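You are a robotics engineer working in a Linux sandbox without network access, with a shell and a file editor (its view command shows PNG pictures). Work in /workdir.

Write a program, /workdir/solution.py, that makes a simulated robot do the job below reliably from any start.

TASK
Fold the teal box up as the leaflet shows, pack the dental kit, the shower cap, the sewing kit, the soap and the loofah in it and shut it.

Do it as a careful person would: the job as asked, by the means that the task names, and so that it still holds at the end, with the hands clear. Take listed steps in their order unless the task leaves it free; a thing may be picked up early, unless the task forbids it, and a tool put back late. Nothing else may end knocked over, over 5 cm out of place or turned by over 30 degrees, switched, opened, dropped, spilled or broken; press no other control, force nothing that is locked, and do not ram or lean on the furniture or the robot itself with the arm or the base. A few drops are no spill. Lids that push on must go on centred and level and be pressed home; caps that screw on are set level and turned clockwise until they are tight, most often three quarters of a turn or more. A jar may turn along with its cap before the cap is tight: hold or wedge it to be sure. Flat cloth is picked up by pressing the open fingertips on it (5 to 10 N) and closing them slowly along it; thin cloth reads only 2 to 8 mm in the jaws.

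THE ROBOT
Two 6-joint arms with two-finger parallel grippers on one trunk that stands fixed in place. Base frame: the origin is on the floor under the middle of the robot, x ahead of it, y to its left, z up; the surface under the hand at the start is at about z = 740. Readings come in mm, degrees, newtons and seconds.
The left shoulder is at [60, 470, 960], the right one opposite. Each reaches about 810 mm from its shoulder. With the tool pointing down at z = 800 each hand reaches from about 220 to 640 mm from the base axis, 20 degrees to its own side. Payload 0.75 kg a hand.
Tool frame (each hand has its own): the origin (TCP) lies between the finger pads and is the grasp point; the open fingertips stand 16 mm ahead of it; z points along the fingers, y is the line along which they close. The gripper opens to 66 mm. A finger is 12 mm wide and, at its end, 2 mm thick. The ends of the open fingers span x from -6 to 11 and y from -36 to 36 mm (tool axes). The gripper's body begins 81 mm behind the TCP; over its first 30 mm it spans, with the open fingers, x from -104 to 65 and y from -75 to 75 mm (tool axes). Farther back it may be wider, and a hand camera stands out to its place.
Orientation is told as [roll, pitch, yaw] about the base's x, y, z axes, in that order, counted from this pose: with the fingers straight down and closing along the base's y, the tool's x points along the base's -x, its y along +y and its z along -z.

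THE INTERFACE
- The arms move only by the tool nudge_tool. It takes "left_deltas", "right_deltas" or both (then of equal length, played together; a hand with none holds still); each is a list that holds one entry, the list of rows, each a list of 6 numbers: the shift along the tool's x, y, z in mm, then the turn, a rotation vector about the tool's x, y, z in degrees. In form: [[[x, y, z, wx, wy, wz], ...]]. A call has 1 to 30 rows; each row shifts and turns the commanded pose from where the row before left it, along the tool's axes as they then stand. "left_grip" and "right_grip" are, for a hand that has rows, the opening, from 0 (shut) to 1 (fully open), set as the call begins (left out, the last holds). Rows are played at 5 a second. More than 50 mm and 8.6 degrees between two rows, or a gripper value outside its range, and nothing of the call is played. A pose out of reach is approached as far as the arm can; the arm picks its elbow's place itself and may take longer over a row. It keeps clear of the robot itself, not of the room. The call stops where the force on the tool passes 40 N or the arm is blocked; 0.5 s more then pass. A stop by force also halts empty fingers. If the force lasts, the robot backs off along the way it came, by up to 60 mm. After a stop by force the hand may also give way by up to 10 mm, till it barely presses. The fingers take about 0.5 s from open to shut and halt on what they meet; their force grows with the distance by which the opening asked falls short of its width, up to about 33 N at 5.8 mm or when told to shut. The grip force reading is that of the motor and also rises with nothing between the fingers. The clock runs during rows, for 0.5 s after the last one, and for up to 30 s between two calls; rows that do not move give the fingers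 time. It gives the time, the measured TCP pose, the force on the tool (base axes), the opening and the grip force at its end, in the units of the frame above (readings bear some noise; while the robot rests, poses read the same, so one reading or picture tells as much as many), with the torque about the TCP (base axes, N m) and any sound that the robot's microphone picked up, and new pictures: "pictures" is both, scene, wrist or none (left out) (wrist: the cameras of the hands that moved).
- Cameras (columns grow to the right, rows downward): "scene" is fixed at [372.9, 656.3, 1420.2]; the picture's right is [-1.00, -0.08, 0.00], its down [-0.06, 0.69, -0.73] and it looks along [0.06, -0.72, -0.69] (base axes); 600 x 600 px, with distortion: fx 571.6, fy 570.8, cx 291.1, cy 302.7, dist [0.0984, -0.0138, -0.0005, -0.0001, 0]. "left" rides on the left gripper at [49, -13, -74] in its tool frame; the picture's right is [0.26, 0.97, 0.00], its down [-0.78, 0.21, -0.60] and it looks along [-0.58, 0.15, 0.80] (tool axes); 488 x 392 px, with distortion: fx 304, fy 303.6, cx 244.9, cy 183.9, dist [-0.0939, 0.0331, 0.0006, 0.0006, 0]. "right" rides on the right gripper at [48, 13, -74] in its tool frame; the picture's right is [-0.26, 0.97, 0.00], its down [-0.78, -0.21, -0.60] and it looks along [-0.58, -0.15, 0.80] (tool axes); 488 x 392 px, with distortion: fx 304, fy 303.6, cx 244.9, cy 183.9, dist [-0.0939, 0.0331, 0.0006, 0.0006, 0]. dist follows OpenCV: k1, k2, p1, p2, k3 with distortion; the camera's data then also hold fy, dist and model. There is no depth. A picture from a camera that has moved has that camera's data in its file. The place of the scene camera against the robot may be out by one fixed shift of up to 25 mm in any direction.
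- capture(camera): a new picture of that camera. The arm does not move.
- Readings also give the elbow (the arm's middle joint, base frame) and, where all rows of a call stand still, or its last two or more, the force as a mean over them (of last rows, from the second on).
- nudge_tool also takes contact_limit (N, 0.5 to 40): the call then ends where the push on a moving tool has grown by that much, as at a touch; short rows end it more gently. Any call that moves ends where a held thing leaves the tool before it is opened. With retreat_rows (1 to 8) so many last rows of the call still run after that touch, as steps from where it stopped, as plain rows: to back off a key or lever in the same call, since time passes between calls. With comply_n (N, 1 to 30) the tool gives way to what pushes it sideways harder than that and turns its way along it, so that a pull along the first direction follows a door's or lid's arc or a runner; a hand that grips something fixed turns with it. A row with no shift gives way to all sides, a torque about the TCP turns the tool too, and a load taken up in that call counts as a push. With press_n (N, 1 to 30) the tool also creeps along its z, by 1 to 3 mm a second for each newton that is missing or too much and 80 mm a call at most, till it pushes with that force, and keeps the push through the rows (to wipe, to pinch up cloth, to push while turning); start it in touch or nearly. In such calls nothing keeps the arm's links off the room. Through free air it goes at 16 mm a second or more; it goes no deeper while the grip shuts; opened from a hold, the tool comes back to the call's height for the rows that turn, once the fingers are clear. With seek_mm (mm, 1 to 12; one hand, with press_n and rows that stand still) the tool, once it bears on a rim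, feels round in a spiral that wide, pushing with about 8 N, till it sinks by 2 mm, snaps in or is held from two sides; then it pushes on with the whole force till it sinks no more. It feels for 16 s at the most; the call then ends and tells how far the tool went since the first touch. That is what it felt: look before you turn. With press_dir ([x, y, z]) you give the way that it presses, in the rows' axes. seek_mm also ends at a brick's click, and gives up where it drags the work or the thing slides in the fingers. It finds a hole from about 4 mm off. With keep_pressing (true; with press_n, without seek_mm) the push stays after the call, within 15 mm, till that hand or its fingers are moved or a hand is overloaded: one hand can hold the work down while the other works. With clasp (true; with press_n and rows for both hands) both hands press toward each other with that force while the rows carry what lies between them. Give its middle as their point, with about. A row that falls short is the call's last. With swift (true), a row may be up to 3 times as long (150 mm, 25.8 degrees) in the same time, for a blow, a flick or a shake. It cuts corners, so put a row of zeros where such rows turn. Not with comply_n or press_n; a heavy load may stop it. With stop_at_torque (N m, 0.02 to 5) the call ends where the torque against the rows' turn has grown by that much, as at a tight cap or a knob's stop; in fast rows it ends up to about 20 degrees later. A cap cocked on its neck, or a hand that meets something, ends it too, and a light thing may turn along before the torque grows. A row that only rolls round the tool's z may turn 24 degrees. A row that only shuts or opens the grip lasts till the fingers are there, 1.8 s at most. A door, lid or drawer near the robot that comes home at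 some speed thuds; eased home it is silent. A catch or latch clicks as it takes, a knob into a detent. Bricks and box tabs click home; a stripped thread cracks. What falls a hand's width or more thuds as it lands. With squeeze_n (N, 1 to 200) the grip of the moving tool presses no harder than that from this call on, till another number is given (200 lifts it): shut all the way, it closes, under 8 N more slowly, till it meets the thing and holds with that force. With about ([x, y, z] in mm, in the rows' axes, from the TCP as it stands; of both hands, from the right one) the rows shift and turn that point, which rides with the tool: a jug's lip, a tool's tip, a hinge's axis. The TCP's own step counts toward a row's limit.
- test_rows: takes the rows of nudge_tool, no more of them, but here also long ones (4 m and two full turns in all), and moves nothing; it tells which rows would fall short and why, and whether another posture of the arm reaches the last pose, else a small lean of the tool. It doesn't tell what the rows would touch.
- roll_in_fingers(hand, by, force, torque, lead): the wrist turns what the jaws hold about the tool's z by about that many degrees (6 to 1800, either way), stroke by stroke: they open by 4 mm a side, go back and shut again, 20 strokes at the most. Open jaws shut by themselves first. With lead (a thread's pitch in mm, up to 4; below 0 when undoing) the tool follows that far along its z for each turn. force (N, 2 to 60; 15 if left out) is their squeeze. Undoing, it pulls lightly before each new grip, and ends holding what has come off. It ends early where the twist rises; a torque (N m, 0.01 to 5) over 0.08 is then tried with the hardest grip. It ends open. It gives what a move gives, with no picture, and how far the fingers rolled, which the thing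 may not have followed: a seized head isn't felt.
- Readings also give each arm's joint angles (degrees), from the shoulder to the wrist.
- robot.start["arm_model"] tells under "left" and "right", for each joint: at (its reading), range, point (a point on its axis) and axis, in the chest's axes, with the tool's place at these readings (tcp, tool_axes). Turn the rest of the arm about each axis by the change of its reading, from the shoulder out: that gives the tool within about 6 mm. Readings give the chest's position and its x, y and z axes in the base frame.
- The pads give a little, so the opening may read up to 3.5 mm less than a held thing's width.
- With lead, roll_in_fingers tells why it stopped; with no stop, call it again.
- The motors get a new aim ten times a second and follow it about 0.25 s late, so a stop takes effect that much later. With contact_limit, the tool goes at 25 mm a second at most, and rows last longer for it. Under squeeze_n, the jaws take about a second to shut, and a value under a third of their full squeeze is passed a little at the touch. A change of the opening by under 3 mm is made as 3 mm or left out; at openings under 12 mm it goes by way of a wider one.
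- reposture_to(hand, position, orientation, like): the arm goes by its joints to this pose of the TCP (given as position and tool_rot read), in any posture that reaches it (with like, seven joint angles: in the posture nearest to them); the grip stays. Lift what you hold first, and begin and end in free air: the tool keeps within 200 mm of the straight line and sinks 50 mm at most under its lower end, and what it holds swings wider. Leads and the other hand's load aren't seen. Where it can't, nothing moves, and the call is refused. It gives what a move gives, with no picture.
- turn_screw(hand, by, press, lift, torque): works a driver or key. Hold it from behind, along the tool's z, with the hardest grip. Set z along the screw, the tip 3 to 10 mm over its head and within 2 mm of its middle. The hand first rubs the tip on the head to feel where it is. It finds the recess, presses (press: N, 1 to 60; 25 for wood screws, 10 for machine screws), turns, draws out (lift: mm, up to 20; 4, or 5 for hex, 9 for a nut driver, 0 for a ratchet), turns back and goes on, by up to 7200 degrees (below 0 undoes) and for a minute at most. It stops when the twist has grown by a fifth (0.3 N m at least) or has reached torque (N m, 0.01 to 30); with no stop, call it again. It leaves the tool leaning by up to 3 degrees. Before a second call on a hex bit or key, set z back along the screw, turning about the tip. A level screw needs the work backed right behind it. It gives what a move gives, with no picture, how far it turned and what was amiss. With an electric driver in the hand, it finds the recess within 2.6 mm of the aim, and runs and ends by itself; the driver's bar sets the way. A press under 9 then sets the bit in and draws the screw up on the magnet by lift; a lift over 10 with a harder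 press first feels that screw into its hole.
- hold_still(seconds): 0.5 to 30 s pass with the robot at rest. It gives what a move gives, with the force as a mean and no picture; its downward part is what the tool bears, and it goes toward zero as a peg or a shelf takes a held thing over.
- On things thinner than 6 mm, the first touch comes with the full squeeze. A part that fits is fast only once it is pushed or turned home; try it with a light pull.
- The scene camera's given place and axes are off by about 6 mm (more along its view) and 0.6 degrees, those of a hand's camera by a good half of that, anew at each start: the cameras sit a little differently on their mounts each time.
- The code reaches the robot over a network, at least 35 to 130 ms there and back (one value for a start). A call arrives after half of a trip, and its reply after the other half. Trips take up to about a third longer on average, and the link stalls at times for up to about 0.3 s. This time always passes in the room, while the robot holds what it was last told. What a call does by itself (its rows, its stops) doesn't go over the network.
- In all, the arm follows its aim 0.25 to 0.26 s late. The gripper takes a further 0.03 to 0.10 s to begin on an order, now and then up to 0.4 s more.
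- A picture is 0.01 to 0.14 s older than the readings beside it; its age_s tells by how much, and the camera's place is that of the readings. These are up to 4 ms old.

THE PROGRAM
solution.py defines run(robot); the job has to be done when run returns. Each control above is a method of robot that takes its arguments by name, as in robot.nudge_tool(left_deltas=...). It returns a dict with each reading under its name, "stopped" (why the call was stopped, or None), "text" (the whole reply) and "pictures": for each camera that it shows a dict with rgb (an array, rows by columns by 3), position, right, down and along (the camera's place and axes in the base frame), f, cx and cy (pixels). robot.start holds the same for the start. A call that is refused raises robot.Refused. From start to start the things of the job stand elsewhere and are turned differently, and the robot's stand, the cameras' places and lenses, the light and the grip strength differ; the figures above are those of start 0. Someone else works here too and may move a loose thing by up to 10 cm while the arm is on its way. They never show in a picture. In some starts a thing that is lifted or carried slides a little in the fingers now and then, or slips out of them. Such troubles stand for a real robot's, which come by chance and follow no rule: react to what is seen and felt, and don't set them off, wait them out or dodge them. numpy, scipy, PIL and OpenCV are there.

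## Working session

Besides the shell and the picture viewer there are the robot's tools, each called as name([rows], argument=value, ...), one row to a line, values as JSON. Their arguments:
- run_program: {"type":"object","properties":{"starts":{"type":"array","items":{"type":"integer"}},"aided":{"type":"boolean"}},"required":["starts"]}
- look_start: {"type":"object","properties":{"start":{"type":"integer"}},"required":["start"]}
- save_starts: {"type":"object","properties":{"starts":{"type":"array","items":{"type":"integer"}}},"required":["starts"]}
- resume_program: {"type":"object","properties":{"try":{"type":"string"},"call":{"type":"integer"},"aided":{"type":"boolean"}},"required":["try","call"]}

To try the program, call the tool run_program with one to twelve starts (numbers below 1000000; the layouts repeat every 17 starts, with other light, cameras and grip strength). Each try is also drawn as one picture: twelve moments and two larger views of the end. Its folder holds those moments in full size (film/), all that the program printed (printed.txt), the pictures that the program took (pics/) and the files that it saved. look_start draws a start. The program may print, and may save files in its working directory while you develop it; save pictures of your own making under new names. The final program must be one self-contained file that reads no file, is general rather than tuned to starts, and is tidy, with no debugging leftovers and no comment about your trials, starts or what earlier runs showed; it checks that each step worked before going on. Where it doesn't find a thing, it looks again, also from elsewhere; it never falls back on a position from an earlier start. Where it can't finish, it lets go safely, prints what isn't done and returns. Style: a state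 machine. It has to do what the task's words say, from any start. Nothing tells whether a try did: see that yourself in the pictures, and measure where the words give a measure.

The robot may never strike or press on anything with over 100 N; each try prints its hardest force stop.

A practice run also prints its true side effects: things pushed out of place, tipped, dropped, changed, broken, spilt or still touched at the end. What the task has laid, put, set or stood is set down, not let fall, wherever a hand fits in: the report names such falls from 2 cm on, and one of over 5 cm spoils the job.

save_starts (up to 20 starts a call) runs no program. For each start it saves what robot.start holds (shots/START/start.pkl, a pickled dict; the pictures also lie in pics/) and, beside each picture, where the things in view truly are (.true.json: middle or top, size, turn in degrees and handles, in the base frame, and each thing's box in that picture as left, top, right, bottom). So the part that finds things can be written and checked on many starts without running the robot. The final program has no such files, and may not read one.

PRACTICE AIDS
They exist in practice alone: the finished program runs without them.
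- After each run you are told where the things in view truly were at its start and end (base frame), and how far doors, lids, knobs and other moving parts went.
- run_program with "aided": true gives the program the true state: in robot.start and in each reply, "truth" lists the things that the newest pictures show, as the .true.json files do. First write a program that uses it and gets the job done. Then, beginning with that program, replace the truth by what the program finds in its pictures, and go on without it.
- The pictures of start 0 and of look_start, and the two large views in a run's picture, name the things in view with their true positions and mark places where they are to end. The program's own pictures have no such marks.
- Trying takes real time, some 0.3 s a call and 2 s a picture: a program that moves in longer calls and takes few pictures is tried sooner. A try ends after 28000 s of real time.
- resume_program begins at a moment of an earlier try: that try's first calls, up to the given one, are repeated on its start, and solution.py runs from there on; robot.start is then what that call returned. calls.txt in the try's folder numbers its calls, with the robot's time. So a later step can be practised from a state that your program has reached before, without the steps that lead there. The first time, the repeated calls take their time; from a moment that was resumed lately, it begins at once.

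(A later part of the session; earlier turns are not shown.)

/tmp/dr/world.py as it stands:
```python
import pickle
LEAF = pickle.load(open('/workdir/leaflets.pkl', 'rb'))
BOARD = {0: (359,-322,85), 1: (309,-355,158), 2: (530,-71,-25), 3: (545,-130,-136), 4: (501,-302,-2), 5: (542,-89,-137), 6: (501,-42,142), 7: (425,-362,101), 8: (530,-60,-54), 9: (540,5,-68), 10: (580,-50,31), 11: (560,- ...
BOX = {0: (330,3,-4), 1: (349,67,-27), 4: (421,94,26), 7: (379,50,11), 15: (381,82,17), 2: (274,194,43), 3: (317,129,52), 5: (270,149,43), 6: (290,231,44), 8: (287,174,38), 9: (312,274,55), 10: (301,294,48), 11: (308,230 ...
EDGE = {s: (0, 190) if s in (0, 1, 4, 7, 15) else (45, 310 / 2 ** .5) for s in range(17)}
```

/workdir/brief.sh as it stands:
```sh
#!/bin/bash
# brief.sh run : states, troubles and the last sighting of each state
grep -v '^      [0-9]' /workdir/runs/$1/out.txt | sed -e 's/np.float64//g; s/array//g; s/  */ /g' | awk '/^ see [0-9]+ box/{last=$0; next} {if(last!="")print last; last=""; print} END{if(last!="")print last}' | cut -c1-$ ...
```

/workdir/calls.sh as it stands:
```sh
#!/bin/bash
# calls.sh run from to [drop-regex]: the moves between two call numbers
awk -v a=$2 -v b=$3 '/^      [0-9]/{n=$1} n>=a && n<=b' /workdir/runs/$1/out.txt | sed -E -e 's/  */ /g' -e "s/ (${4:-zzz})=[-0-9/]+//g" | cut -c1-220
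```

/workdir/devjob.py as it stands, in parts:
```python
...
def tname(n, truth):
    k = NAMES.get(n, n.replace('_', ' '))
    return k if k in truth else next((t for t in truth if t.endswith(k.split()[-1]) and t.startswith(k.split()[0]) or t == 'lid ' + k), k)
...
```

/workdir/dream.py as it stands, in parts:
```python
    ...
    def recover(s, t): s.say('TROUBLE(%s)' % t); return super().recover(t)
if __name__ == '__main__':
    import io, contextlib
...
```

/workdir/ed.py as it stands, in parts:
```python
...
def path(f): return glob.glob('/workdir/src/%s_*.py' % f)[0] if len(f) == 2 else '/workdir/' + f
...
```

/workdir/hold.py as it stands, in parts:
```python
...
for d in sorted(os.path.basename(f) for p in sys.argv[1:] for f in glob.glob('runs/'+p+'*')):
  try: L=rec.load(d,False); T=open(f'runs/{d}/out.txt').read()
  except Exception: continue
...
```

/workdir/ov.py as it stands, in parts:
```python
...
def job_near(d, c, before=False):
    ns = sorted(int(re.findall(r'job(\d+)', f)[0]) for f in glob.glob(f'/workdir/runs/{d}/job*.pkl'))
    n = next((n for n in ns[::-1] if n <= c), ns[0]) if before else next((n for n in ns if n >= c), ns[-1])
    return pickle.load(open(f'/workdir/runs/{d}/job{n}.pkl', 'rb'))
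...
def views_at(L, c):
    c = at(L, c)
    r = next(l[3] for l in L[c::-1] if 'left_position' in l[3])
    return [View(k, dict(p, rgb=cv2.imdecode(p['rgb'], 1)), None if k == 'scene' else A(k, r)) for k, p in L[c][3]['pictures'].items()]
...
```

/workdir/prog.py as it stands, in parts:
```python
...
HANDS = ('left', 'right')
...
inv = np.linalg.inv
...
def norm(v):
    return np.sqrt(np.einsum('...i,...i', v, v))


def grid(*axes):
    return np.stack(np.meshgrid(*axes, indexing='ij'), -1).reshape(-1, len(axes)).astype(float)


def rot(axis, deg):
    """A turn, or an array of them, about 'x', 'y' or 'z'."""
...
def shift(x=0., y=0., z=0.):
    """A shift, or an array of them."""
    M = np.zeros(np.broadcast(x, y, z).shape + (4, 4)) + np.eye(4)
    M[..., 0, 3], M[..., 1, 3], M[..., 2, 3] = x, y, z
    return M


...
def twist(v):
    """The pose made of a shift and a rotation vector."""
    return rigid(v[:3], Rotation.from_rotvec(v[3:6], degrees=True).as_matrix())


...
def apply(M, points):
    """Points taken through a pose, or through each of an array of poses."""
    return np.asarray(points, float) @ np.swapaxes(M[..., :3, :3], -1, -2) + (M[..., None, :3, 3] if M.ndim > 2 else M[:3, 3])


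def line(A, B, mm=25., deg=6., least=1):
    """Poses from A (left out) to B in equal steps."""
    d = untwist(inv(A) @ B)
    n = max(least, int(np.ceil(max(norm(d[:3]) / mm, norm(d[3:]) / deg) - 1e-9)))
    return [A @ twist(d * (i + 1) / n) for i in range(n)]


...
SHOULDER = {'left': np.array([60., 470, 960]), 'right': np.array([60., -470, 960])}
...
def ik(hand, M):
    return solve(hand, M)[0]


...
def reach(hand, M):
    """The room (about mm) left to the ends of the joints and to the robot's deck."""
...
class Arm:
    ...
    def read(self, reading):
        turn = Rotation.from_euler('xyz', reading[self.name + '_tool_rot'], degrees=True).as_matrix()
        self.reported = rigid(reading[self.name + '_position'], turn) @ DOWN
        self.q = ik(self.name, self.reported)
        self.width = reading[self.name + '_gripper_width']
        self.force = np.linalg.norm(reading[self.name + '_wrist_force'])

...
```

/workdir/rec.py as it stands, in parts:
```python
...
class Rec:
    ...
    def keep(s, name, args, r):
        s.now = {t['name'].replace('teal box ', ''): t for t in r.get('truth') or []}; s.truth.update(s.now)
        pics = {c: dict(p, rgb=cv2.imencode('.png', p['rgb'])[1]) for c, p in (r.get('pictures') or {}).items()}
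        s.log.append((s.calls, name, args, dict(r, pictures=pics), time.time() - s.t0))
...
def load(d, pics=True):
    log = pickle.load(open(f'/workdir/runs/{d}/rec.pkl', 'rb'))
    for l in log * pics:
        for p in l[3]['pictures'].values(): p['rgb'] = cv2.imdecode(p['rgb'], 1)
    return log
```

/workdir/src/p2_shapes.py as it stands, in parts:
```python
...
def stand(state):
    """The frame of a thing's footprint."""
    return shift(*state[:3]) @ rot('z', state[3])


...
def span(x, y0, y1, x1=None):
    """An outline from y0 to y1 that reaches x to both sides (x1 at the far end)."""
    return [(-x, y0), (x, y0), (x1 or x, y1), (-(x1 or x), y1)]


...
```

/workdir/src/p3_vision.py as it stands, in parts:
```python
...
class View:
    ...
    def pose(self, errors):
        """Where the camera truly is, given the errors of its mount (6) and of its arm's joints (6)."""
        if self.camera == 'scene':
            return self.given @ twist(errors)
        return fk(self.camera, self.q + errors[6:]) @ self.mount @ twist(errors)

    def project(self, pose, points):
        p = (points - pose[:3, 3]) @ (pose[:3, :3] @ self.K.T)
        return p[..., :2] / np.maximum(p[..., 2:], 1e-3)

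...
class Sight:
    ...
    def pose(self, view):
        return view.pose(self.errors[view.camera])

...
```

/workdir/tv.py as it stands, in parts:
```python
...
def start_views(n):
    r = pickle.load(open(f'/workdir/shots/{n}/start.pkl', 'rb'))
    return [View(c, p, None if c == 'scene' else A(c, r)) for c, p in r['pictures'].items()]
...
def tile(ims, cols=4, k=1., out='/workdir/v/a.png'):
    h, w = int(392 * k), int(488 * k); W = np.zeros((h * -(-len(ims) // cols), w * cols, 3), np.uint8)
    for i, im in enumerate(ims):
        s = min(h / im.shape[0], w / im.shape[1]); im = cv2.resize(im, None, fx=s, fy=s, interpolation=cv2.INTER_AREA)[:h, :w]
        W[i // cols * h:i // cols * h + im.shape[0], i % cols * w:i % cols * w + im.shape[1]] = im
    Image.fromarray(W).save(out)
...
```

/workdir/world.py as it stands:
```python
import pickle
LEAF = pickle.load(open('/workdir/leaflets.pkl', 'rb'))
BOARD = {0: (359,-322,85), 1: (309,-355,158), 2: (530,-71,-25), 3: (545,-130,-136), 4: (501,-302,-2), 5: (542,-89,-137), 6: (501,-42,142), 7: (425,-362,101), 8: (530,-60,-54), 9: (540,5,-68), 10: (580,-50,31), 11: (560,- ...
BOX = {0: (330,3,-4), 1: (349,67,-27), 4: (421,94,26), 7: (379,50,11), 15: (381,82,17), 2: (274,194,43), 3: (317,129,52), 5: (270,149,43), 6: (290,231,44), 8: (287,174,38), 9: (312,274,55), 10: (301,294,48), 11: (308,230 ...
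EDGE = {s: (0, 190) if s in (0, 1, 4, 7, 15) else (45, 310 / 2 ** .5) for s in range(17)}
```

```bash
cd /workdir && ./calls.sh 076_start1 126 132 | cut -c1-190; ./calls.sh 076_start1 83 90 | cut -c1-190; ./calls.sh 076_start1 0 25 | grep -v see | cut -c1-150 | tail -12; ls runs/076_start1 runs/076_start1/film; cat runs/076_start1/printed.txt | tail
```

```text
 126 L[-24 8 47] e[-2 0 1] F[10 -4 3] g66 R[-159 62 2] e[2 3 -5] F[-5 -2 23] g0 435,228,742/-18/0 R=89 rfe=-40 rbe=-40 L=80
 127 L[-52 9 46] e[-3 0 0] F[8 -1 2] g66 R[-159 62 2] e[2 3 -4] F[-2 3 24] g0 435,228,742/-18/0 R=89 rfe=-40 rbe=-40 L=118
 128 L[-63 9 40] e[1 0 2] F[2 3 8] g66 R[-159 62 2] e[2 3 -5] F[-7 -7 20] g0 435,228,742/-18/0 R=89 rfe=-40 rbe=-40 L=139 lfe=-5 lbe=-4
 STOP stopped in row 3 (left hand): the force on the tool passed its limit at 48 N (the readings are from after the stop); the commanded pose is now the measured one
 129 L[-64 10 40] e[0 0 0] F[4 -2 6] g66 R[-159 61 3] e[0 0 0] F[0 -1 1] g0 435,228,741/-18/0 R=89 rfe=-40 rbe=-40 L=143 lfe=-14 lbe=-14
 130 L[-70 11 37] e[0 2 10] F[13 -4 35] g66 R[-163 62 2] e[-1 4 -5] F[-2 -1 12] g0 439,226,741/-18/0 R=89 rfe=-40 rbe=-40 L=150 lfe=-28 lbe=-28
 131 L[-27 9 51] e[-3 1 4] F[-7 4 -3] g66 R[-163 62 2] e[-1 4 -4] F[-1 1 15] g0 439,226,742/-18/0 R=89 rfe=-40 rbe=-40 L=84 lfe=-12 lbe=-12
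 132 L[-27 9 112] e[-3 1 5] F[0 -1 -4] g66 R[-163 62 2] e[-1 4 -4] F[0 0 14] g0 439,226,742/-18/0 R=89 rfe=-40 rbe=-40 L=83 lfe=-12 lbe=-12
 83 R[8 -8 43] e[10 -6 -5] F[12 6 -3] g66 L[-159 22 3] e[2 0 -3] F[-9 3 23] g0 320,70,741/-29/0 R=43
 84 R[-19 -9 43] e[3 -3 -2] F[7 8 -2] g66 L[-159 22 3] e[2 -1 -3] F[-8 0 20] g0 320,70,741/-29/0 R=75
 85 R[-48 -11 41] e[1 -4 -5] F[4 -6 2] g66 L[-159 21 3] e[2 -1 -3] F[-6 0 21] g0 320,70,741/-30/0 R=119
 86 R[-58 -10 38] e[7 -3 1] F[3 -12 14] g66 L[-159 22 3] e[2 0 -3] F[-7 1 20] g0 320,70,741/-30/0 R=140 rfe=-9 rbe=-9
 87 R[-59 -10 36] e[11 -2 9] F[2 -20 32] g64 L[-159 22 3] e[3 0 -3] F[0 1 19] g0 320,70,741/-30/0 R=149 rfe=-33 rbe=-33
 88 R[-63 -10 29] e[8 -2 3] F[1 -10 24] g65 L[-159 22 3] e[2 0 -3] F[0 0 19] g0 320,70,741/-30/0 R=161 rfe=-78 rbe=-78
 89 R[-24 -10 38] e[0 -3 -8] F[-1 -3 -2] g66 L[-159 22 3] e[2 -1 -3] F[-3 0 21] g0 320,70,741/-30/0 R=90 rfe=-40 rbe=-40
 90 R[-23 -8 102] e[1 -1 -4] F[0 2 -4] g66 L[-159 22 3] e[2 -1 -3] F[-2 0 22] g0 320,70,741/-30/0 R=89 rfe=-40 rbe=-40
 6 L[281 8 844] e[-2 1 -2] F[0 0 3] g66 R[230 -91 895] e[-1 -1 -2] F[2 6 -2] g66 349,67,741/-27/0 
 9 L[395 360 940] e[0 0 -3] F[-5 1 -2] g66 R[388 64 1054] e[0 -1 -1] F[-4 -9 -3] g66 349,67,741/-27/0 
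 12 L[339 -110 890] e[-3 0 1] F[-7 12 -1] g66 R[336 -398 964] e[-2 -1 -1] F[7 1 0] g66 349,67,741/-27/0 
 15 L[104 111 957] e[-1 2 0] F[2 -6 0] g66 R[448 -209 944] e[-3 2 2] F[-10 -5 -3] g66 349,67,741/-27/0 
 STOP stopped in row 25 (right hand): the arm was blocked; the commanded pose is now the measured one
 19 L[-85 -359 220] e[0 0 0] F[5 -6 2] g66 R[326 -384 296] e[0 0 0] F[-7 0 -1] g66 349,67,741/-27/0 
Trouble: stopped in row 25 (right hand): the arm was blocked; the commanded pose is now the measured one
 20 R[326 -384 298] e[0 0 2] F[4 0 -1] g66 349,67,741/-27/0 
 21 R[326 -384 322] e[0 0 6] F[1 0 -4] g66 349,67,741/-27/0 
 23 L[-84 -359 223] e[1 0 4] F[4 -6 -3] g66 349,67,741/-27/0 
 24 L[-85 -359 252] e[0 0 12] F[1 -2 -4] g66 349,67,741/-27/0 
== 25 t38 real32 survey
runs/076_start1:
calls.txt
film
film.png
job108.pkl
job147.pkl
job159.pkl
job170.pkl
job52.pkl
job65.pkl
job96.pkl
out.txt
pics
printed.txt
rec.pkl
seen.pkl
solution.py

runs/076_start1/film:
00_0s.png
01_24s.png
02_38s.png
03_72s.png
04_118s.png
05_142s.png
06_169s.png
07_212s.png
08_255s.png
09_296s.png
10_331s.png
11_377s.png
```

```bash
cd /workdir && cat > stat.py <<'E'
"""stat.py step part runs...: for each fold of this step the peak and final true angle of a part, peak force and stops"""
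import rec, re, sys, glob, os, devjob
from prog import *
def folds(pats):
  for d in sorted(os.path.basename(f) for p in pats for f in glob.glob('runs/'+p+'*')):
    try: L=rec.load(d,False); T=open(f'runs/{d}/out.txt').read()
    except Exception: continue
    if not isinstance(L[0][0],int): continue
    S=[(int(m[1]),m[2].split()) for m in re.finditer(r'== (?:end )?(\d+) t\S+ real\S+ (.*)',T)]+[(L[-1][0],['end'])]
    for (a,w),(b,_) in zip(S,S[1:]):
        if w[0]=='fold': yield d,a,w[1],w[2],[l for l in L if a<l[0]<=b]
def angle(l,n):
    T={t['name'].replace('teal box ',''):t for t in l[3].get('truth') or []}
    return T.get(devjob.tname(n,T),{}).get('now')
if __name__=='__main__':
  last=None
  for d,a,name,h,part in folds(sys.argv[3:]):
    if re.fullmatch(sys.argv[1],name):
        out=[]
        for n in sys.argv[2].split(','):
            A=[x for x in (angle(l,name if n=='.' else n) for l in part) if x is not None]
            out.append('%.0f>%.0f'%(max(A),A[-1]) if A else '?')
        F=max(norm(np.array(l[3][h+'_wrist_force'])) for l in part if h+'_wrist_force' in l[3])
        print(('\n'+d.replace('_start','.') if d!=last else ' |'),a,*out,'F%.0f'%F,'!'*sum(bool(l[3]['stopped']) for l in part),'c'*sum(l[3]['text'].count('click') for l in part),end=''); last=d
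  print()
E
mv stat.py stats.py; python3 stats.py 'left|right' . 06 07; python3 stats.py 'inner|tabs' top 063 064 065 066 067 07
```

```text
060.0 25 160>88 F32   | 67 148>83 F35 !! 
060.2 21 161>88 F38   | 98 0>0 F17   | 128 159>89 F33  
060.7 23 161>88 F31   | 65 160>89 F30  
061.0 25 161>88 F33   | 67 -0>0 F18 !  | 88 0>0 F19 !  | 110 161>87 F37 ! 
061.2 21 161>87 F25 ! 
061.4 21 161>88 F31   | 50 161>89 F32  
061.7 23 160>88 F27   | 65 155>86 F26  
063.0 26 160>89 F27   | 74 -0>0 F26 !  | 110 0>0 F21 !  | 145 160>87 F25 !! 
063.2 21 160>86 F19 !  | 79 160>90 F30  
063.4 22 161>89 F34   | 53 160>89 F32  
063.7 23 160>88 F29   | 66 160>89 F28  
066.0 26 160>88 F30   | 72 161>87 F26 ! 
066.15 25 160>88 F31   | 70 161>90 F32  
066.2 21 159>86 F19 !  | 81 160>89 F29  
066.4 21 161>89 F33   | 52 160>89 F30  
067.0 26 161>88 F31   | 75 161>89 F31  
067.15 25 160>88 F32   | 82 161>90 F24  
067.4 21 161>88 F34   | 54 159>88 F29  
067.7 23 161>88 F32   | 68 161>88 F29  
076.0 25 160>88 F31   | 73 161>89 F32  
076.1 65 161>89 F38   | 108 150>83 F37 !! 
076.15 25 160>88 F32   | 67 159>89 F25  
076.2 21 161>88 F21 !  | 82 160>89 F29  

063.2 262 16>8 F16   | 294 15>9 F17   | 324 15>9 F19  
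063.4 225 97>80 F23 ! cc | 257 90>90 F31  
063.7 234 97>80 F31   | 263 91>91 F34  cc
065.2 262 9>9 F4   | 266 18>8 F26   | 296 14>9 F31  
066.0 253 98>80 F21 ! cc | 286 81>81 F27  
066.15 240 155>155 F15   | 270 155>155 F11   | 296 155>155 F14  
066.2 266 19>8 F15 !  | 291 11>9 F31   | 322 13>9 F32  
066.4 223 13>0 F33 !  | 249 11>2 F21 !!  | 283 22>7 F26  
067.0 234 77>59 F12   | 271 99>70 F22 !  | 309 70>70 F31   | 324 80>80 F19  cc
067.4 249 75>56 F17   | 284 99>81 F20  cc | 318 91>91 F27  
067.7 251 92>82 F15   | 286 109>78 F32 !  | 323 98>76 F13 ! 
076.0 247 99>81 F18  cc | 281 85>85 F28  
076.15 240 98>80 F22  cc | 276 80>80 F25  
076.2 261 98>80 F16 ! cc | 296 90>90 F25  
```

```bash
cd /workdir && for d in runs/06[3-7]* runs/076*; do ./brief.sh $(basename $d) 300 | grep -A1 -E '^== .* fold (left|right) ' | grep -oE ' [LR]=[0-9]+/[0-9]+' | tr '\n' ' '; done; echo; cat > /tmp/a.py <<'E'
import sys; sys.path.insert(0,'/workdir')
import rec, ov, devjob
from tv import *
L=rec.load('076_start1',False)
for l in L[15:25]:
    if 'left_position' in l[3]: print(l[0],l[1],l[3]['right_joint angles'],l[3]['right_position'],l[3]['right_elbow'],l[3]['left_position'],l[3]['text'][:200] if l[3]['stopped'] else '')
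l=L[19]; a=A('right',L[15][3]); M=a.reported
for r in l[2]['right_deltas'][0]:
    M=M@twist(np.array(r)); print(ik('right',M),M[:3,3],round(float(reach('right',M))))
from world import LEAF
print(LEAF[1], ov.job_near('076_start1',0)['room'].leaflet[0][0][:3,3])
E
python3 /tmp/a.py
```

```text
 R=89/89  R=89/89  R=89/89  R=90/89  R=83/82  L=90/90  R=90/89  R=90/89  L=89/89  R=87/88  R=82/84  L=90/89  R=89/88  R=89/88  R=89/88  R=90/87  L=91/90  R=84/83  L=90/89  R=90/89  R=90/89  L=88/89  R=88/88  R=88/88  L=89/89  R=89/88  R=89/88  L=91/90  R=89/88  R=87/85  L=87/88  R=88/88  R=87/88  L=89/88  R=89/88  R=89/88  L=89/89  R=90/89  R=90/89  R=89/88  R=89/88  L=89/89  R=85/84  L=90/89 
15 nudge_tool [28.6, 42.3, 0.0, 48.2, 12.3, 111.5, -89.6] [454.6, -209.4, 958.2] [276.0, -351.9, 1141.9] [104.4, 122.0, 969.4] 
19 nudge_tool [-21.1, 22.9, 0.0, 87.3, 64.9, 105.2, 34.5] [473.3, -442.2, 1051.2] [220.0, -532.0, 1213.1] [111.1, -206.1, 968.0] time: 31.5
left_position: [111.1, -206.1, 968.0]
left_tool_rot: [-41.0, -1.9, -1.4]
left_wrist_force: [1.9, -7.6, 2.5]
left_wrist_torque: [0.21, 0.07, -0.03]
left_gripper_width: 66.1
left_gripper_forc
20 nudge_tool [-21.1, 22.9, 0.0, 86.9, 65.0, 105.7, 34.5] [473.0, -442.5, 1053.5] [220.0, -532.0, 1213.1] [111.1, -206.1, 968.0] 
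21 nudge_tool [-21.1, 21.2, 0.0, 84.7, 65.9, 107.1, 37.4] [472.4, -442.4, 1077.1] [213.1, -529.0, 1218.0] [111.1, -206.1, 968.0] 
22 reposture_to [-21.1, 21.2, 0.0, 84.7, 65.8, 107.1, 37.6] [472.2, -442.5, 1076.9] [213.1, -529.0, 1218.0] [111.1, -206.1, 968.0] 
23 nudge_tool [-21.1, 21.2, 0.0, 84.7, 65.8, 107.1, 37.6] [472.2, -442.5, 1076.9] [213.1, -529.0, 1218.0] [111.4, -206.8, 971.6] 
24 nudge_tool [-21.1, 21.2, 0.0, 84.7, 65.8, 107.1, 37.6] [472.2, -442.5, 1076.9] [213.1, -529.0, 1218.0] [111.5, -206.5, 1000.2] 
[ 26.   40.1  50.7  15.6 112.1 -84.8] [ 452.9 -223.   969.4] 36
[ 23.3  39.7  51.9  18.8 112.5 -80. ] [ 455.4 -234.9  971.6] 35
[ 20.6  39.3  53.2  22.1 113.  -75.1] [ 457.9 -246.7  974.4] 34
[ 17.9  38.9  54.4  25.3 113.3 -70.2] [ 460.3 -258.6  977.9] 33
[ 15.2  38.4  55.7  28.5 113.7 -65.3] [ 462.8 -270.4  981.9] 32
[ 12.5  37.9  57.   31.6 114.  -60.3] [ 465.2 -282.4  986.4] 31
[  9.8  37.4  58.3  34.7 114.3 -55.2] [ 467.7 -294.5  991.3] 30
[  7.1  36.8  59.7  37.7 114.5 -50.1] [ 470.1 -306.8  996.6] 29
[  4.4  36.2  61.1  40.7 114.7 -44.9] [ 472.5 -319.3 1002.2] 29
[  1.8  35.6  62.6  43.5 114.7 -39.6] [ 474.7 -332.  1008. ] 29
[ -0.8  34.9  64.1  46.2 114.7 -34.2] [ 476.8 -344.8 1013.9] 29
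[ -3.4  34.2  65.7  48.9 114.2 -28.8] [ 480.  -357.4 1019.3] 31
[ -5.9  33.3  67.3  51.3 113.9 -23.3] [ 481.6 -370.5 1025.1] 31
[ -8.4  32.4  69.   53.6 113.6 -17.7] [ 482.8 -383.6 1030.9] 32
[-10.8  31.5  70.7  55.7 113.2 -12. ] [ 483.6 -396.7 1036.5] 33
[-13.2  30.5  72.5  57.6 112.6  -6.3] [ 484.  -409.5 1041.5] 35
[-15.5  29.4  74.4  59.3 112.   -0.5] [ 483.9 -422.1 1046.3] 37
[-17.7  28.3  76.3  60.8 111.2   5.3] [ 483.4 -434.3 1050.6] 40
[-19.8  27.   78.3  62.  110.2  11.1] [ 482.3 -446.  1054.1] 42
[-21.8  25.7  80.3  63.  109.2  17. ] [ 480.8 -457.3 1057.2] 45
[-23.7  24.4  82.3  63.7 108.   22.9] [ 478.8 -467.9 1059.4] 49
[-25.5  23.   84.5  64.3 106.7  28.9] [ 476.2 -477.9 1060.9] 53
[-27.3  21.5  86.6  64.6 105.3  34.8] [ 473.3 -487.5 1061.9] 57
[-28.9  20.   88.8  64.7 103.7  40.7] [ 469.8 -496.1 1061.8] 62
[-30.5  18.4  91.   64.2 102.1  46.7] [ 465.2 -504.6 1059.8] 67
[-32.   16.7  93.3  63.9 100.4  52.6] [ 460.7 -512.3 1058.4] 72
[-33.4  15.   95.6  63.4  98.5  58.5] [ 455.7 -519.2 1056. ] 77
[-34.7  13.3  97.9  62.7  96.6  64.5] [ 450.3 -525.9 1053. ] 83
[-36.   11.5 100.3  61.8  94.6  70.4] [ 444.3 -531.9 1049.1] 89
[-37.1   9.7 102.7  60.8  92.5  76.4] [ 437.8 -537.6 1044.7] 95
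[ 670.   70. -100.] [649.9  72.1 869.9]
```

```bash
cd /workdir && cat > /tmp/a.py <<'E'
import sys; sys.path.insert(0,'/workdir')
import rec, ov, devjob
from tv import *
L=rec.load('076_start1',False)
print(L[19][3]['text'][200:])
print(L[0][3]['pictures']['scene']['position'])
ims=[np.array(Image.open('/workdir/runs/076_start1/film/'+f).convert('RGB')) for f in ('01_24s.png','02_38s.png')]
for c in (26,27,28): ims+=[v.rgb.astype(np.uint8) for v in ov.views_at(L,c)]
tile(ims,3,1.2)
for n in range(17):
    r = pickle.load(open(f'/workdir/shots/{n}/start.pkl', 'rb')); print(n, r['pictures']['scene']['position'], r['left_position'], r['right_position'])
E
python3 /tmp/a.py
```

```text
e: 0.1
left_joint angles: [84.8, 42.8, 0.0, 51.2, 4.2, 45.1, 80.8]
left_elbow: [82.0, 223.0, 1140.0]
right_position: [473.3, -442.2, 1051.2]
right_tool_rot: [57.0, 57.3, -25.9]
right_wrist_force: [-6.5, 2.8, -1.3]
right_wrist_torque: [-0.12, -0.04, -0.12]
right_gripper_width: 66.1
right_gripper_force: 0.0
right_joint angles: [-21.1, 22.9, 0.0, 87.3, 64.9, 105.2, 34.5]
right_elbow: [220.0, -532.0, 1213.1]
left joints allow a turn about the tool's z of: [250.0, -90.0]
right joints allow a turn about the tool's z of: [140.0, -210.0]
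the right forearm leant on something, up to 19 N
chest position: [0.0, -0.0, 960.1]
chest axes: [[1.0, -0.0001, 0.0], [0.0001, 1.0, 0.0], [0.0, 0.0, 1.0]]
stops so far: 1
stopped in row 25 (right hand): the arm was blocked; the commanded pose is now the measured one
[ 152.6  124.4 1799.9]
0 [ 372.9  656.3 1420.2] [287.6, -15.3, 1035.3] [341.3, -459.0, 972.5]
1 [ 152.6  124.4 1799.9] [284.9, -34.5, 977.9] [251.5, -392.7, 1030.2]
2 [   2.9  199.4 1738.8] [325.5, 136.7, 1018.5] [337.1, -100.9, 994.1]
3 [-402.8  184.  1365.4] [339.0, 95.3, 1012.4] [317.9, -153.6, 1050.1]
4 [   1.7 -444.4 1608.8] [351.2, 26.4, 1031.8] [392.1, -339.1, 1006.8]
5 [ 452.6 -204.3 1719.3] [271.9, 97.3, 1069.4] [387.0, -151.5, 973.0]
6 [ 112.8 -133.5 2054. ] [443.5, 309.1, 985.2] [332.1, -117.0, 1005.7]
7 [ 182.9  577.8 1569.2] [283.6, -39.3, 943.6] [270.4, -384.7, 1023.2]
8 [ 243.1 -204.6 2103. ] [373.3, 186.5, 982.3] [328.7, -127.8, 1042.2]
9 [-564.1  244.7 1597.8] [353.6, 222.6, 1043.9] [291.4, -602.4, 1072.0]
10 [-106.7   24.3 1487.5] [378.1, 256.2, 1032.6] [331.3, -120.7, 1047.3]
11 [ 302.5   -9.4 1800.1] [375.6, 182.2, 987.3] [325.8, -134.2, 1027.3]
12 [ 338.7  -21.5 1800.5] [405.8, 324.8, 969.5] [281.6, -60.6, 1072.0]
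13 [-314.8  258.7 1480.5] [348.1, 230.0, 982.4] [335.4, -107.6, 1002.0]
14 [-341.9  334.  1538. ] [418.9, 273.7, 1000.6] [275.8, -83.4, 1062.4]
15 [ 261.3  525.8 1690.3] [286.4, -18.2, 944.4] [413.8, -396.7, 1070.7]
16 [ 350.6 -248.  1746.9] [319.3, 150.1, 1024.2] [334.1, -111.4, 1006.5]
```

View /workdir/v/a.png

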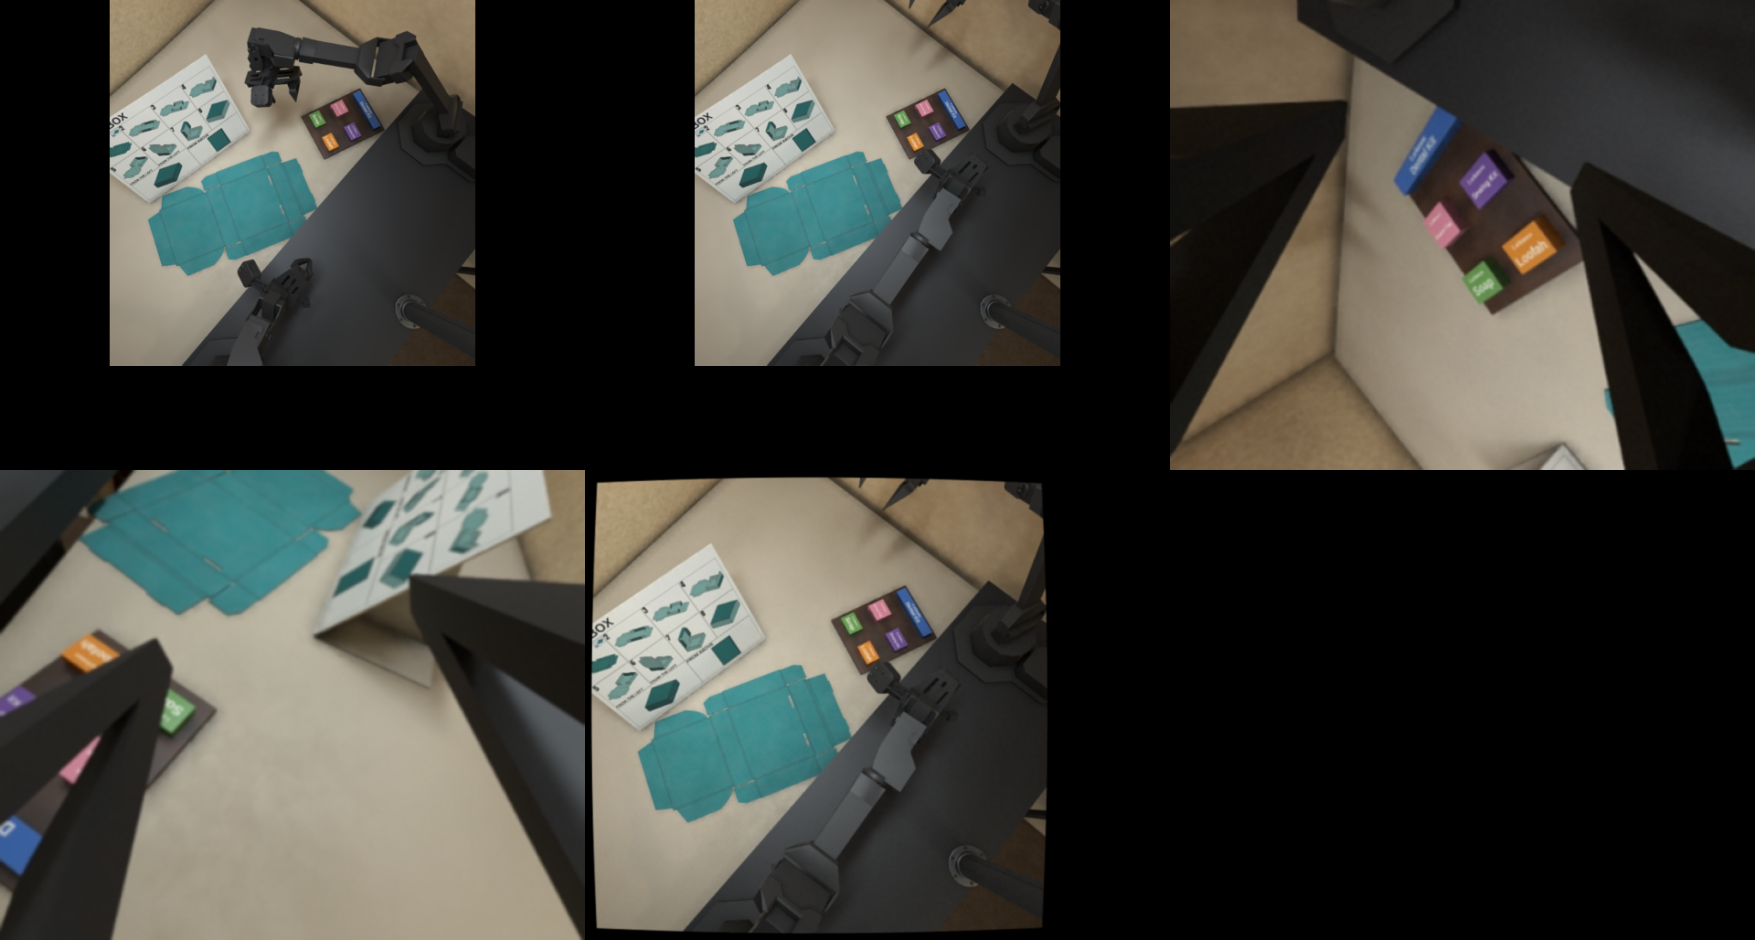

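```bash
cd /workdir && cat world.py | head -30; cat > /tmp/a.py <<'E'
import sys; sys.path.insert(0,'/workdir')
from tv import *
from world import BOX as BX, BOARD as BD, LEAF
ims=[]
xs=np.arange(1300,-400,-4.); ys=np.arange(1200,-1000,-4.)
P=np.c_[grid(xs,ys,[740])]
px=lambda p:(int((1200-p[1])/4),int((1300-p[0])/4))
for n in range(17):
    im=np.zeros((len(xs),len(ys),3),np.uint8)
    for v in sorted(start_views(n),key=lambda v:v.camera=='scene'):
        u=v.project(v.given,P).astype(np.float32).reshape(len(xs),len(ys),2)
        w=cv2.remap(v.rgb,u[...,0],u[...,1],cv2.INTER_LINEAR).astype(np.uint8); ok=w.max(-1)>(75 if v.camera!='scene' else 0); ok&=(w.max(-1)>75)|(im.max(-1)==0); im[ok]=w[ok]
    for h in HANDS: cv2.circle(im,px(SHOULDER[h]),6,(255,0,0),-1); cv2.circle(im,px(SHOULDER[h]),160,(255,0,0),1)
    cv2.putText(im,str(n),(10,40),0,1.3,(255,255,0),2)
    for y in (-600,600): cv2.line(im,px((-400,y)),px((1300,y)),(255,255,0),1)
    cv2.polylines(im,[np.array([px(p) for p in apply(stand(np.r_[LEAF[n][:2],740,LEAF[n][2]]),np.c_[span(210,-96,96),np.zeros(4)])])],True,(0,0,255),2)
    ims.append(im)
tile(ims,5,.8)
E
python3 /tmp/a.py
```

```text
import pickle
LEAF = pickle.load(open('/workdir/leaflets.pkl', 'rb'))
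BOARD = {0: (359,-322,85), 1: (309,-355,158), 2: (530,-71,-25), 3: (545,-130,-136), 4: (501,-302,-2), 5: (542,-89,-137), 6: (501,-42,142), 7: (425,-362,101), 8: (530,-60,-54), 9: (540,5,-68), 10: (580,-50,31), 11: (560,-110,-139), 12: (580,55,133), 13: (595,-5,-32), 14: (545,-10,-19), 15: (475,-355,-118), 16: (551,-56,-68)}
BOX = {0: (330,3,-4), 1: (349,67,-27), 4: (421,94,26), 7: (379,50,11), 15: (381,82,17), 2: (274,194,43), 3: (317,129,52), 5: (270,149,43), 6: (290,231,44), 8: (287,174,38), 9: (312,274,55), 10: (301,294,48), 11: (308,230,29), 12: (296,210,80), 13: (307,138,56), 14: (302,229,54), 16: (304,206,80)}
EDGE = {s: (0, 190) if s in (0, 1, 4, 7, 15) else (45, 310 / 2 ** .5) for s in range(17)}
```

View /workdir/v/a.png

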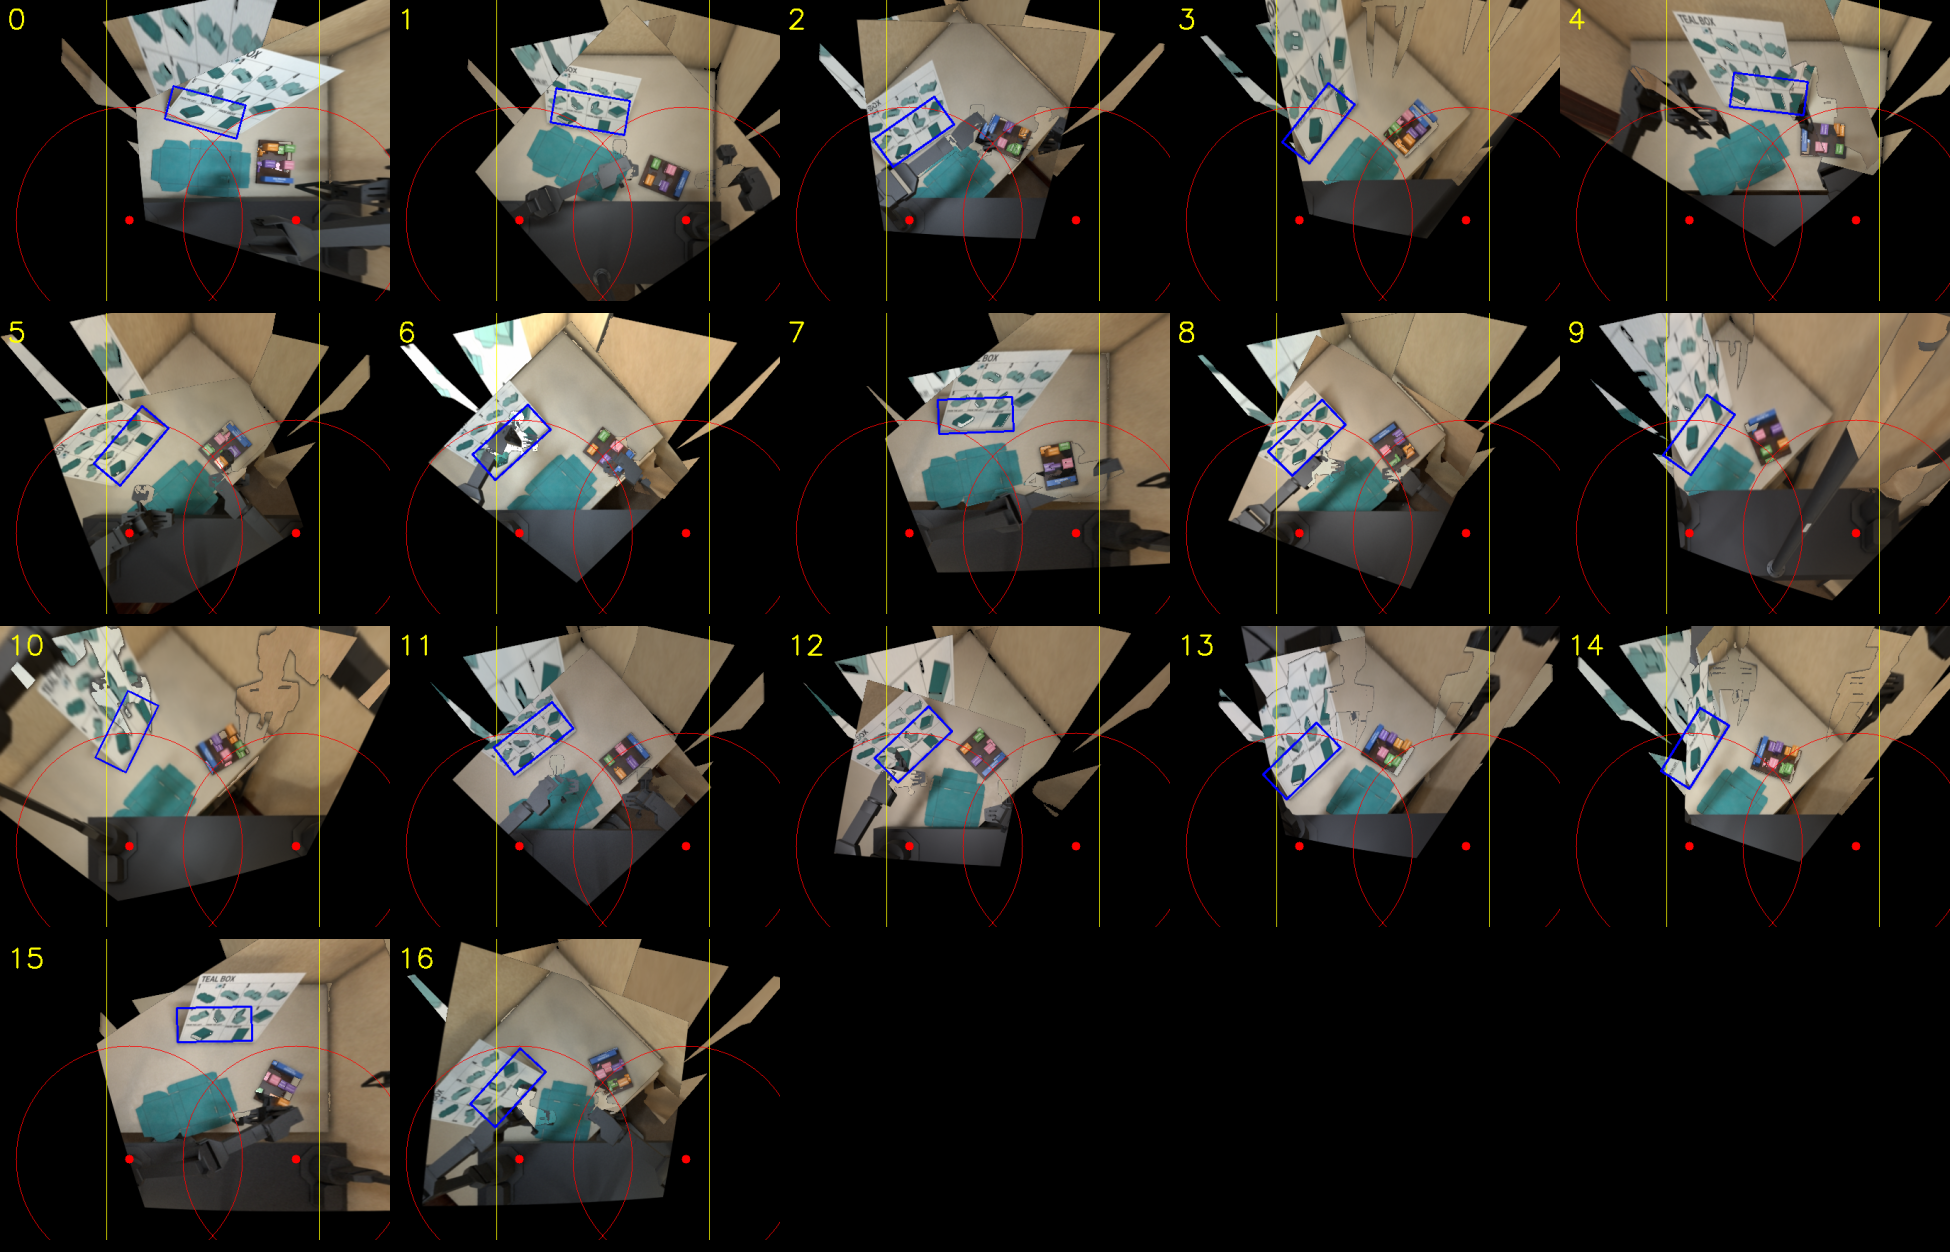

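```bash
cd /workdir && cat > /tmp/a.py <<'E'
import sys; sys.path.insert(0,'/workdir')
from tv import *
from world import BOX as BX, BOARD as BD, LEAF
W={}
for n in range(17):
    a=0 if n in (0,1,4,7,15) else 45; T=shift(z=740)@rot('z',a); res=[]
    for name,ds,ts,f in (('side',np.arange(550,900,2.),np.arange(250,850,5.),lambda d,t:(t,-d)),('back',np.arange(780,1100,2.),np.arange(-650,300,5.),lambda d,t:(d,t)),('front',np.arange(120,330,2.),np.arange(-650,-200,5.),lambda d,t:(d,t))):
        out=[]
        for v in start_views(n):
            g=grid(ds,ts); P=apply(T,np.c_[np.column_stack(f(g[:,0],g[:,1])),0*g[:,0]])
            u=v.project(v.given,P).astype(np.float32).reshape(len(ds),len(ts),2)
            w=cv2.remap(v.rgb,u[...,0],u[...,1],cv2.INTER_LINEAR); s=np.log(w+5); sat=s[...,0]-s[...,2]; val=w.max(-1)
            k=6; ok=(val[:-2*k]>60)&(val[2*k:]>60)
            sc=((np.minimum(s[:-2*k,:,0],s[2*k:,:,0])-s[k:-k,:,0]>.04)&ok&(sat[2*k:]>sat[:-2*k]+.05)).sum(1) if name!='front' else ((s[k+2:-k+2,:,0]-s[k-2:-k-2,:,0]>.4)&(val[k-2:-k-2]>3)).sum(1)
            if sc.max()>12: out.append((v.camera[0],int(ds[k:-k][sc>.8*sc.max()].mean()),int(sc.max())))
        res.append(out)
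    b=apply(inv(T),[*BD[n][:2],740]); l=apply(inv(T),[*LEAF[n][:2],740]); x=apply(inv(T),[*BX[n][:2],740])
    print(n,*[' '.join('%s%d/%d'%o for o in r)+' |' for r in res],'board',b[:2].round(),'leaf',l[:2].round(),round(LEAF[n][2]-a+90),'box',x[:2].round())
E
python3 /tmp/a.py
```

```text
0 s657/111 r650/58 | s990/43 r1003/71 | s193/72 | board [ 359. -322.] leaf [667.  43.] -15 box [330.   3.]
1 s628/69 r634/72 | s996/102 r941/20 l1000/21 | s165/89 | board [ 309. -355.] leaf [670.  70.] -10 box [349.  67.]
2 s786/120 r746/17 l737/46 | s998/121 l1045/36 | s168/56 r161/39 | board [ 325. -425.] leaf [708. -78.] -10 box [331. -57.]
3 s822/81 r814/31 l714/27 | l901/33 | s228/17 r139/61 | board [ 293. -477.] leaf [ 682. -172.] 7 box [ 315. -133.]
4 r618/27 | s1076/60 r1053/17 | s225/23 | board [ 501. -302.] leaf [769.  22.] -7 box [421.  94.]
5 r763/40 l779/39 | s1038/49 l946/54 | s187/61 r173/41 l155/26 | board [ 320. -446.] leaf [714. -64.] 5 box [296. -86.]
6 s694/74 r684/63 | s917/14 l1024/38 | s183/63 r169/45 | board [ 325. -384.] leaf [767. -40.] -3 box [368. -42.]
7 s651/87 r656/56 | s1072/38 | s192/48 r235/13 | board [ 425. -362.] leaf [721.  97.] 2 box [379.  50.]
8 s694/70 r730/106 l684/37 | s1008/52 l981/25 | s182/67 r191/59 | board [ 332. -417.] leaf [ 723. -119.] -1 box [326. -80.]
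9 s768/113 l729/29 | l1078/14 | s252/39 | board [ 385. -378.] leaf [ 727. -140.] 9 box [414. -27.]
10 s758/55 r726/103 l701/22 | s1085/50 l1042/24 | s223/70 r208/54 | board [ 375. -445.] leaf [ 839. -155.] 19 box [421.  -5.]
11 s598/18 r760/57 l781/41 |  | s153/65 r164/72 | board [ 318. -474.] leaf [ 748. -195.] -7 box [380. -55.]
12 r765/28 | s1025/24 | r168/47 | board [ 449. -371.] leaf [ 763. -129.] -1 box [358. -61.]
13 s800/86 r826/120 | s989/22 | s158/80 r190/53 | board [ 417. -424.] leaf [704. -57.] -1 box [ 315. -120.]
14 s740/110 r741/68 | l1003/37 | s165/85 r179/47 | board [ 378. -392.] leaf [ 742. -121.] 13 box [375. -52.]
15 s657/119 r624/82 | s1049/37 | s151/48 | board [ 475. -355.] leaf [817. -11.] 1 box [381.  82.]
16 s672/110 r727/58 l694/51 | s1000/117 l1077/61 | s176/65 r163/41 | board [ 350. -429.] leaf [704.  53.] 3 box [361. -69.]
```

```bash
cd /workdir && cat > /tmp/a.py <<'E'
import sys; sys.path.insert(0,'/workdir')
import rec, ov, devjob
from tv import *
ims=[]
xs=np.arange(1250,-50,-5.); ys=np.arange(900,-900,-5.)
P=np.c_[grid(xs,ys,[740])]
for d in ('076_start0','076_start1','076_start2','076_start15','067_start4','067_start7'):
    L=rec.load(d,False); J=ov.job_near(d,0); S=J['sight']
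    V=[v for l in L if l[0]<=J['calls'] and l[3]['pictures'] for v in ov.views_at(L,l[0])]
    acc=[];rgb=[]
    for v in V:
        u=v.project(S.pose(v),P).astype(np.float32).reshape(len(xs),len(ys),2)
        w=cv2.remap(v.rgb,u[...,0],u[...,1],cv2.INTER_LINEAR); s=np.log(w+5); sat=s[...,0]-s[...,2]; ok=(w.max(-1)>70)&(sat>-.1)
        acc.append(np.where(ok,sat,np.nan)); rgb.append(np.where(ok[...,None],w,np.nan))
    m=np.nan_to_num(np.nanmedian(acc,0),nan=-1)
    ims+=[np.nan_to_num(np.nanmedian(rgb,0)).astype(np.uint8), cv2.applyColorMap(np.uint8(np.clip(m/.8*255,0,255)),cv2.COLORMAP_JET)[...,::-1]]
tile(ims,4,.9)
E
python3 /tmp/a.py 2>/dev/null
```

```text
(no output)
```

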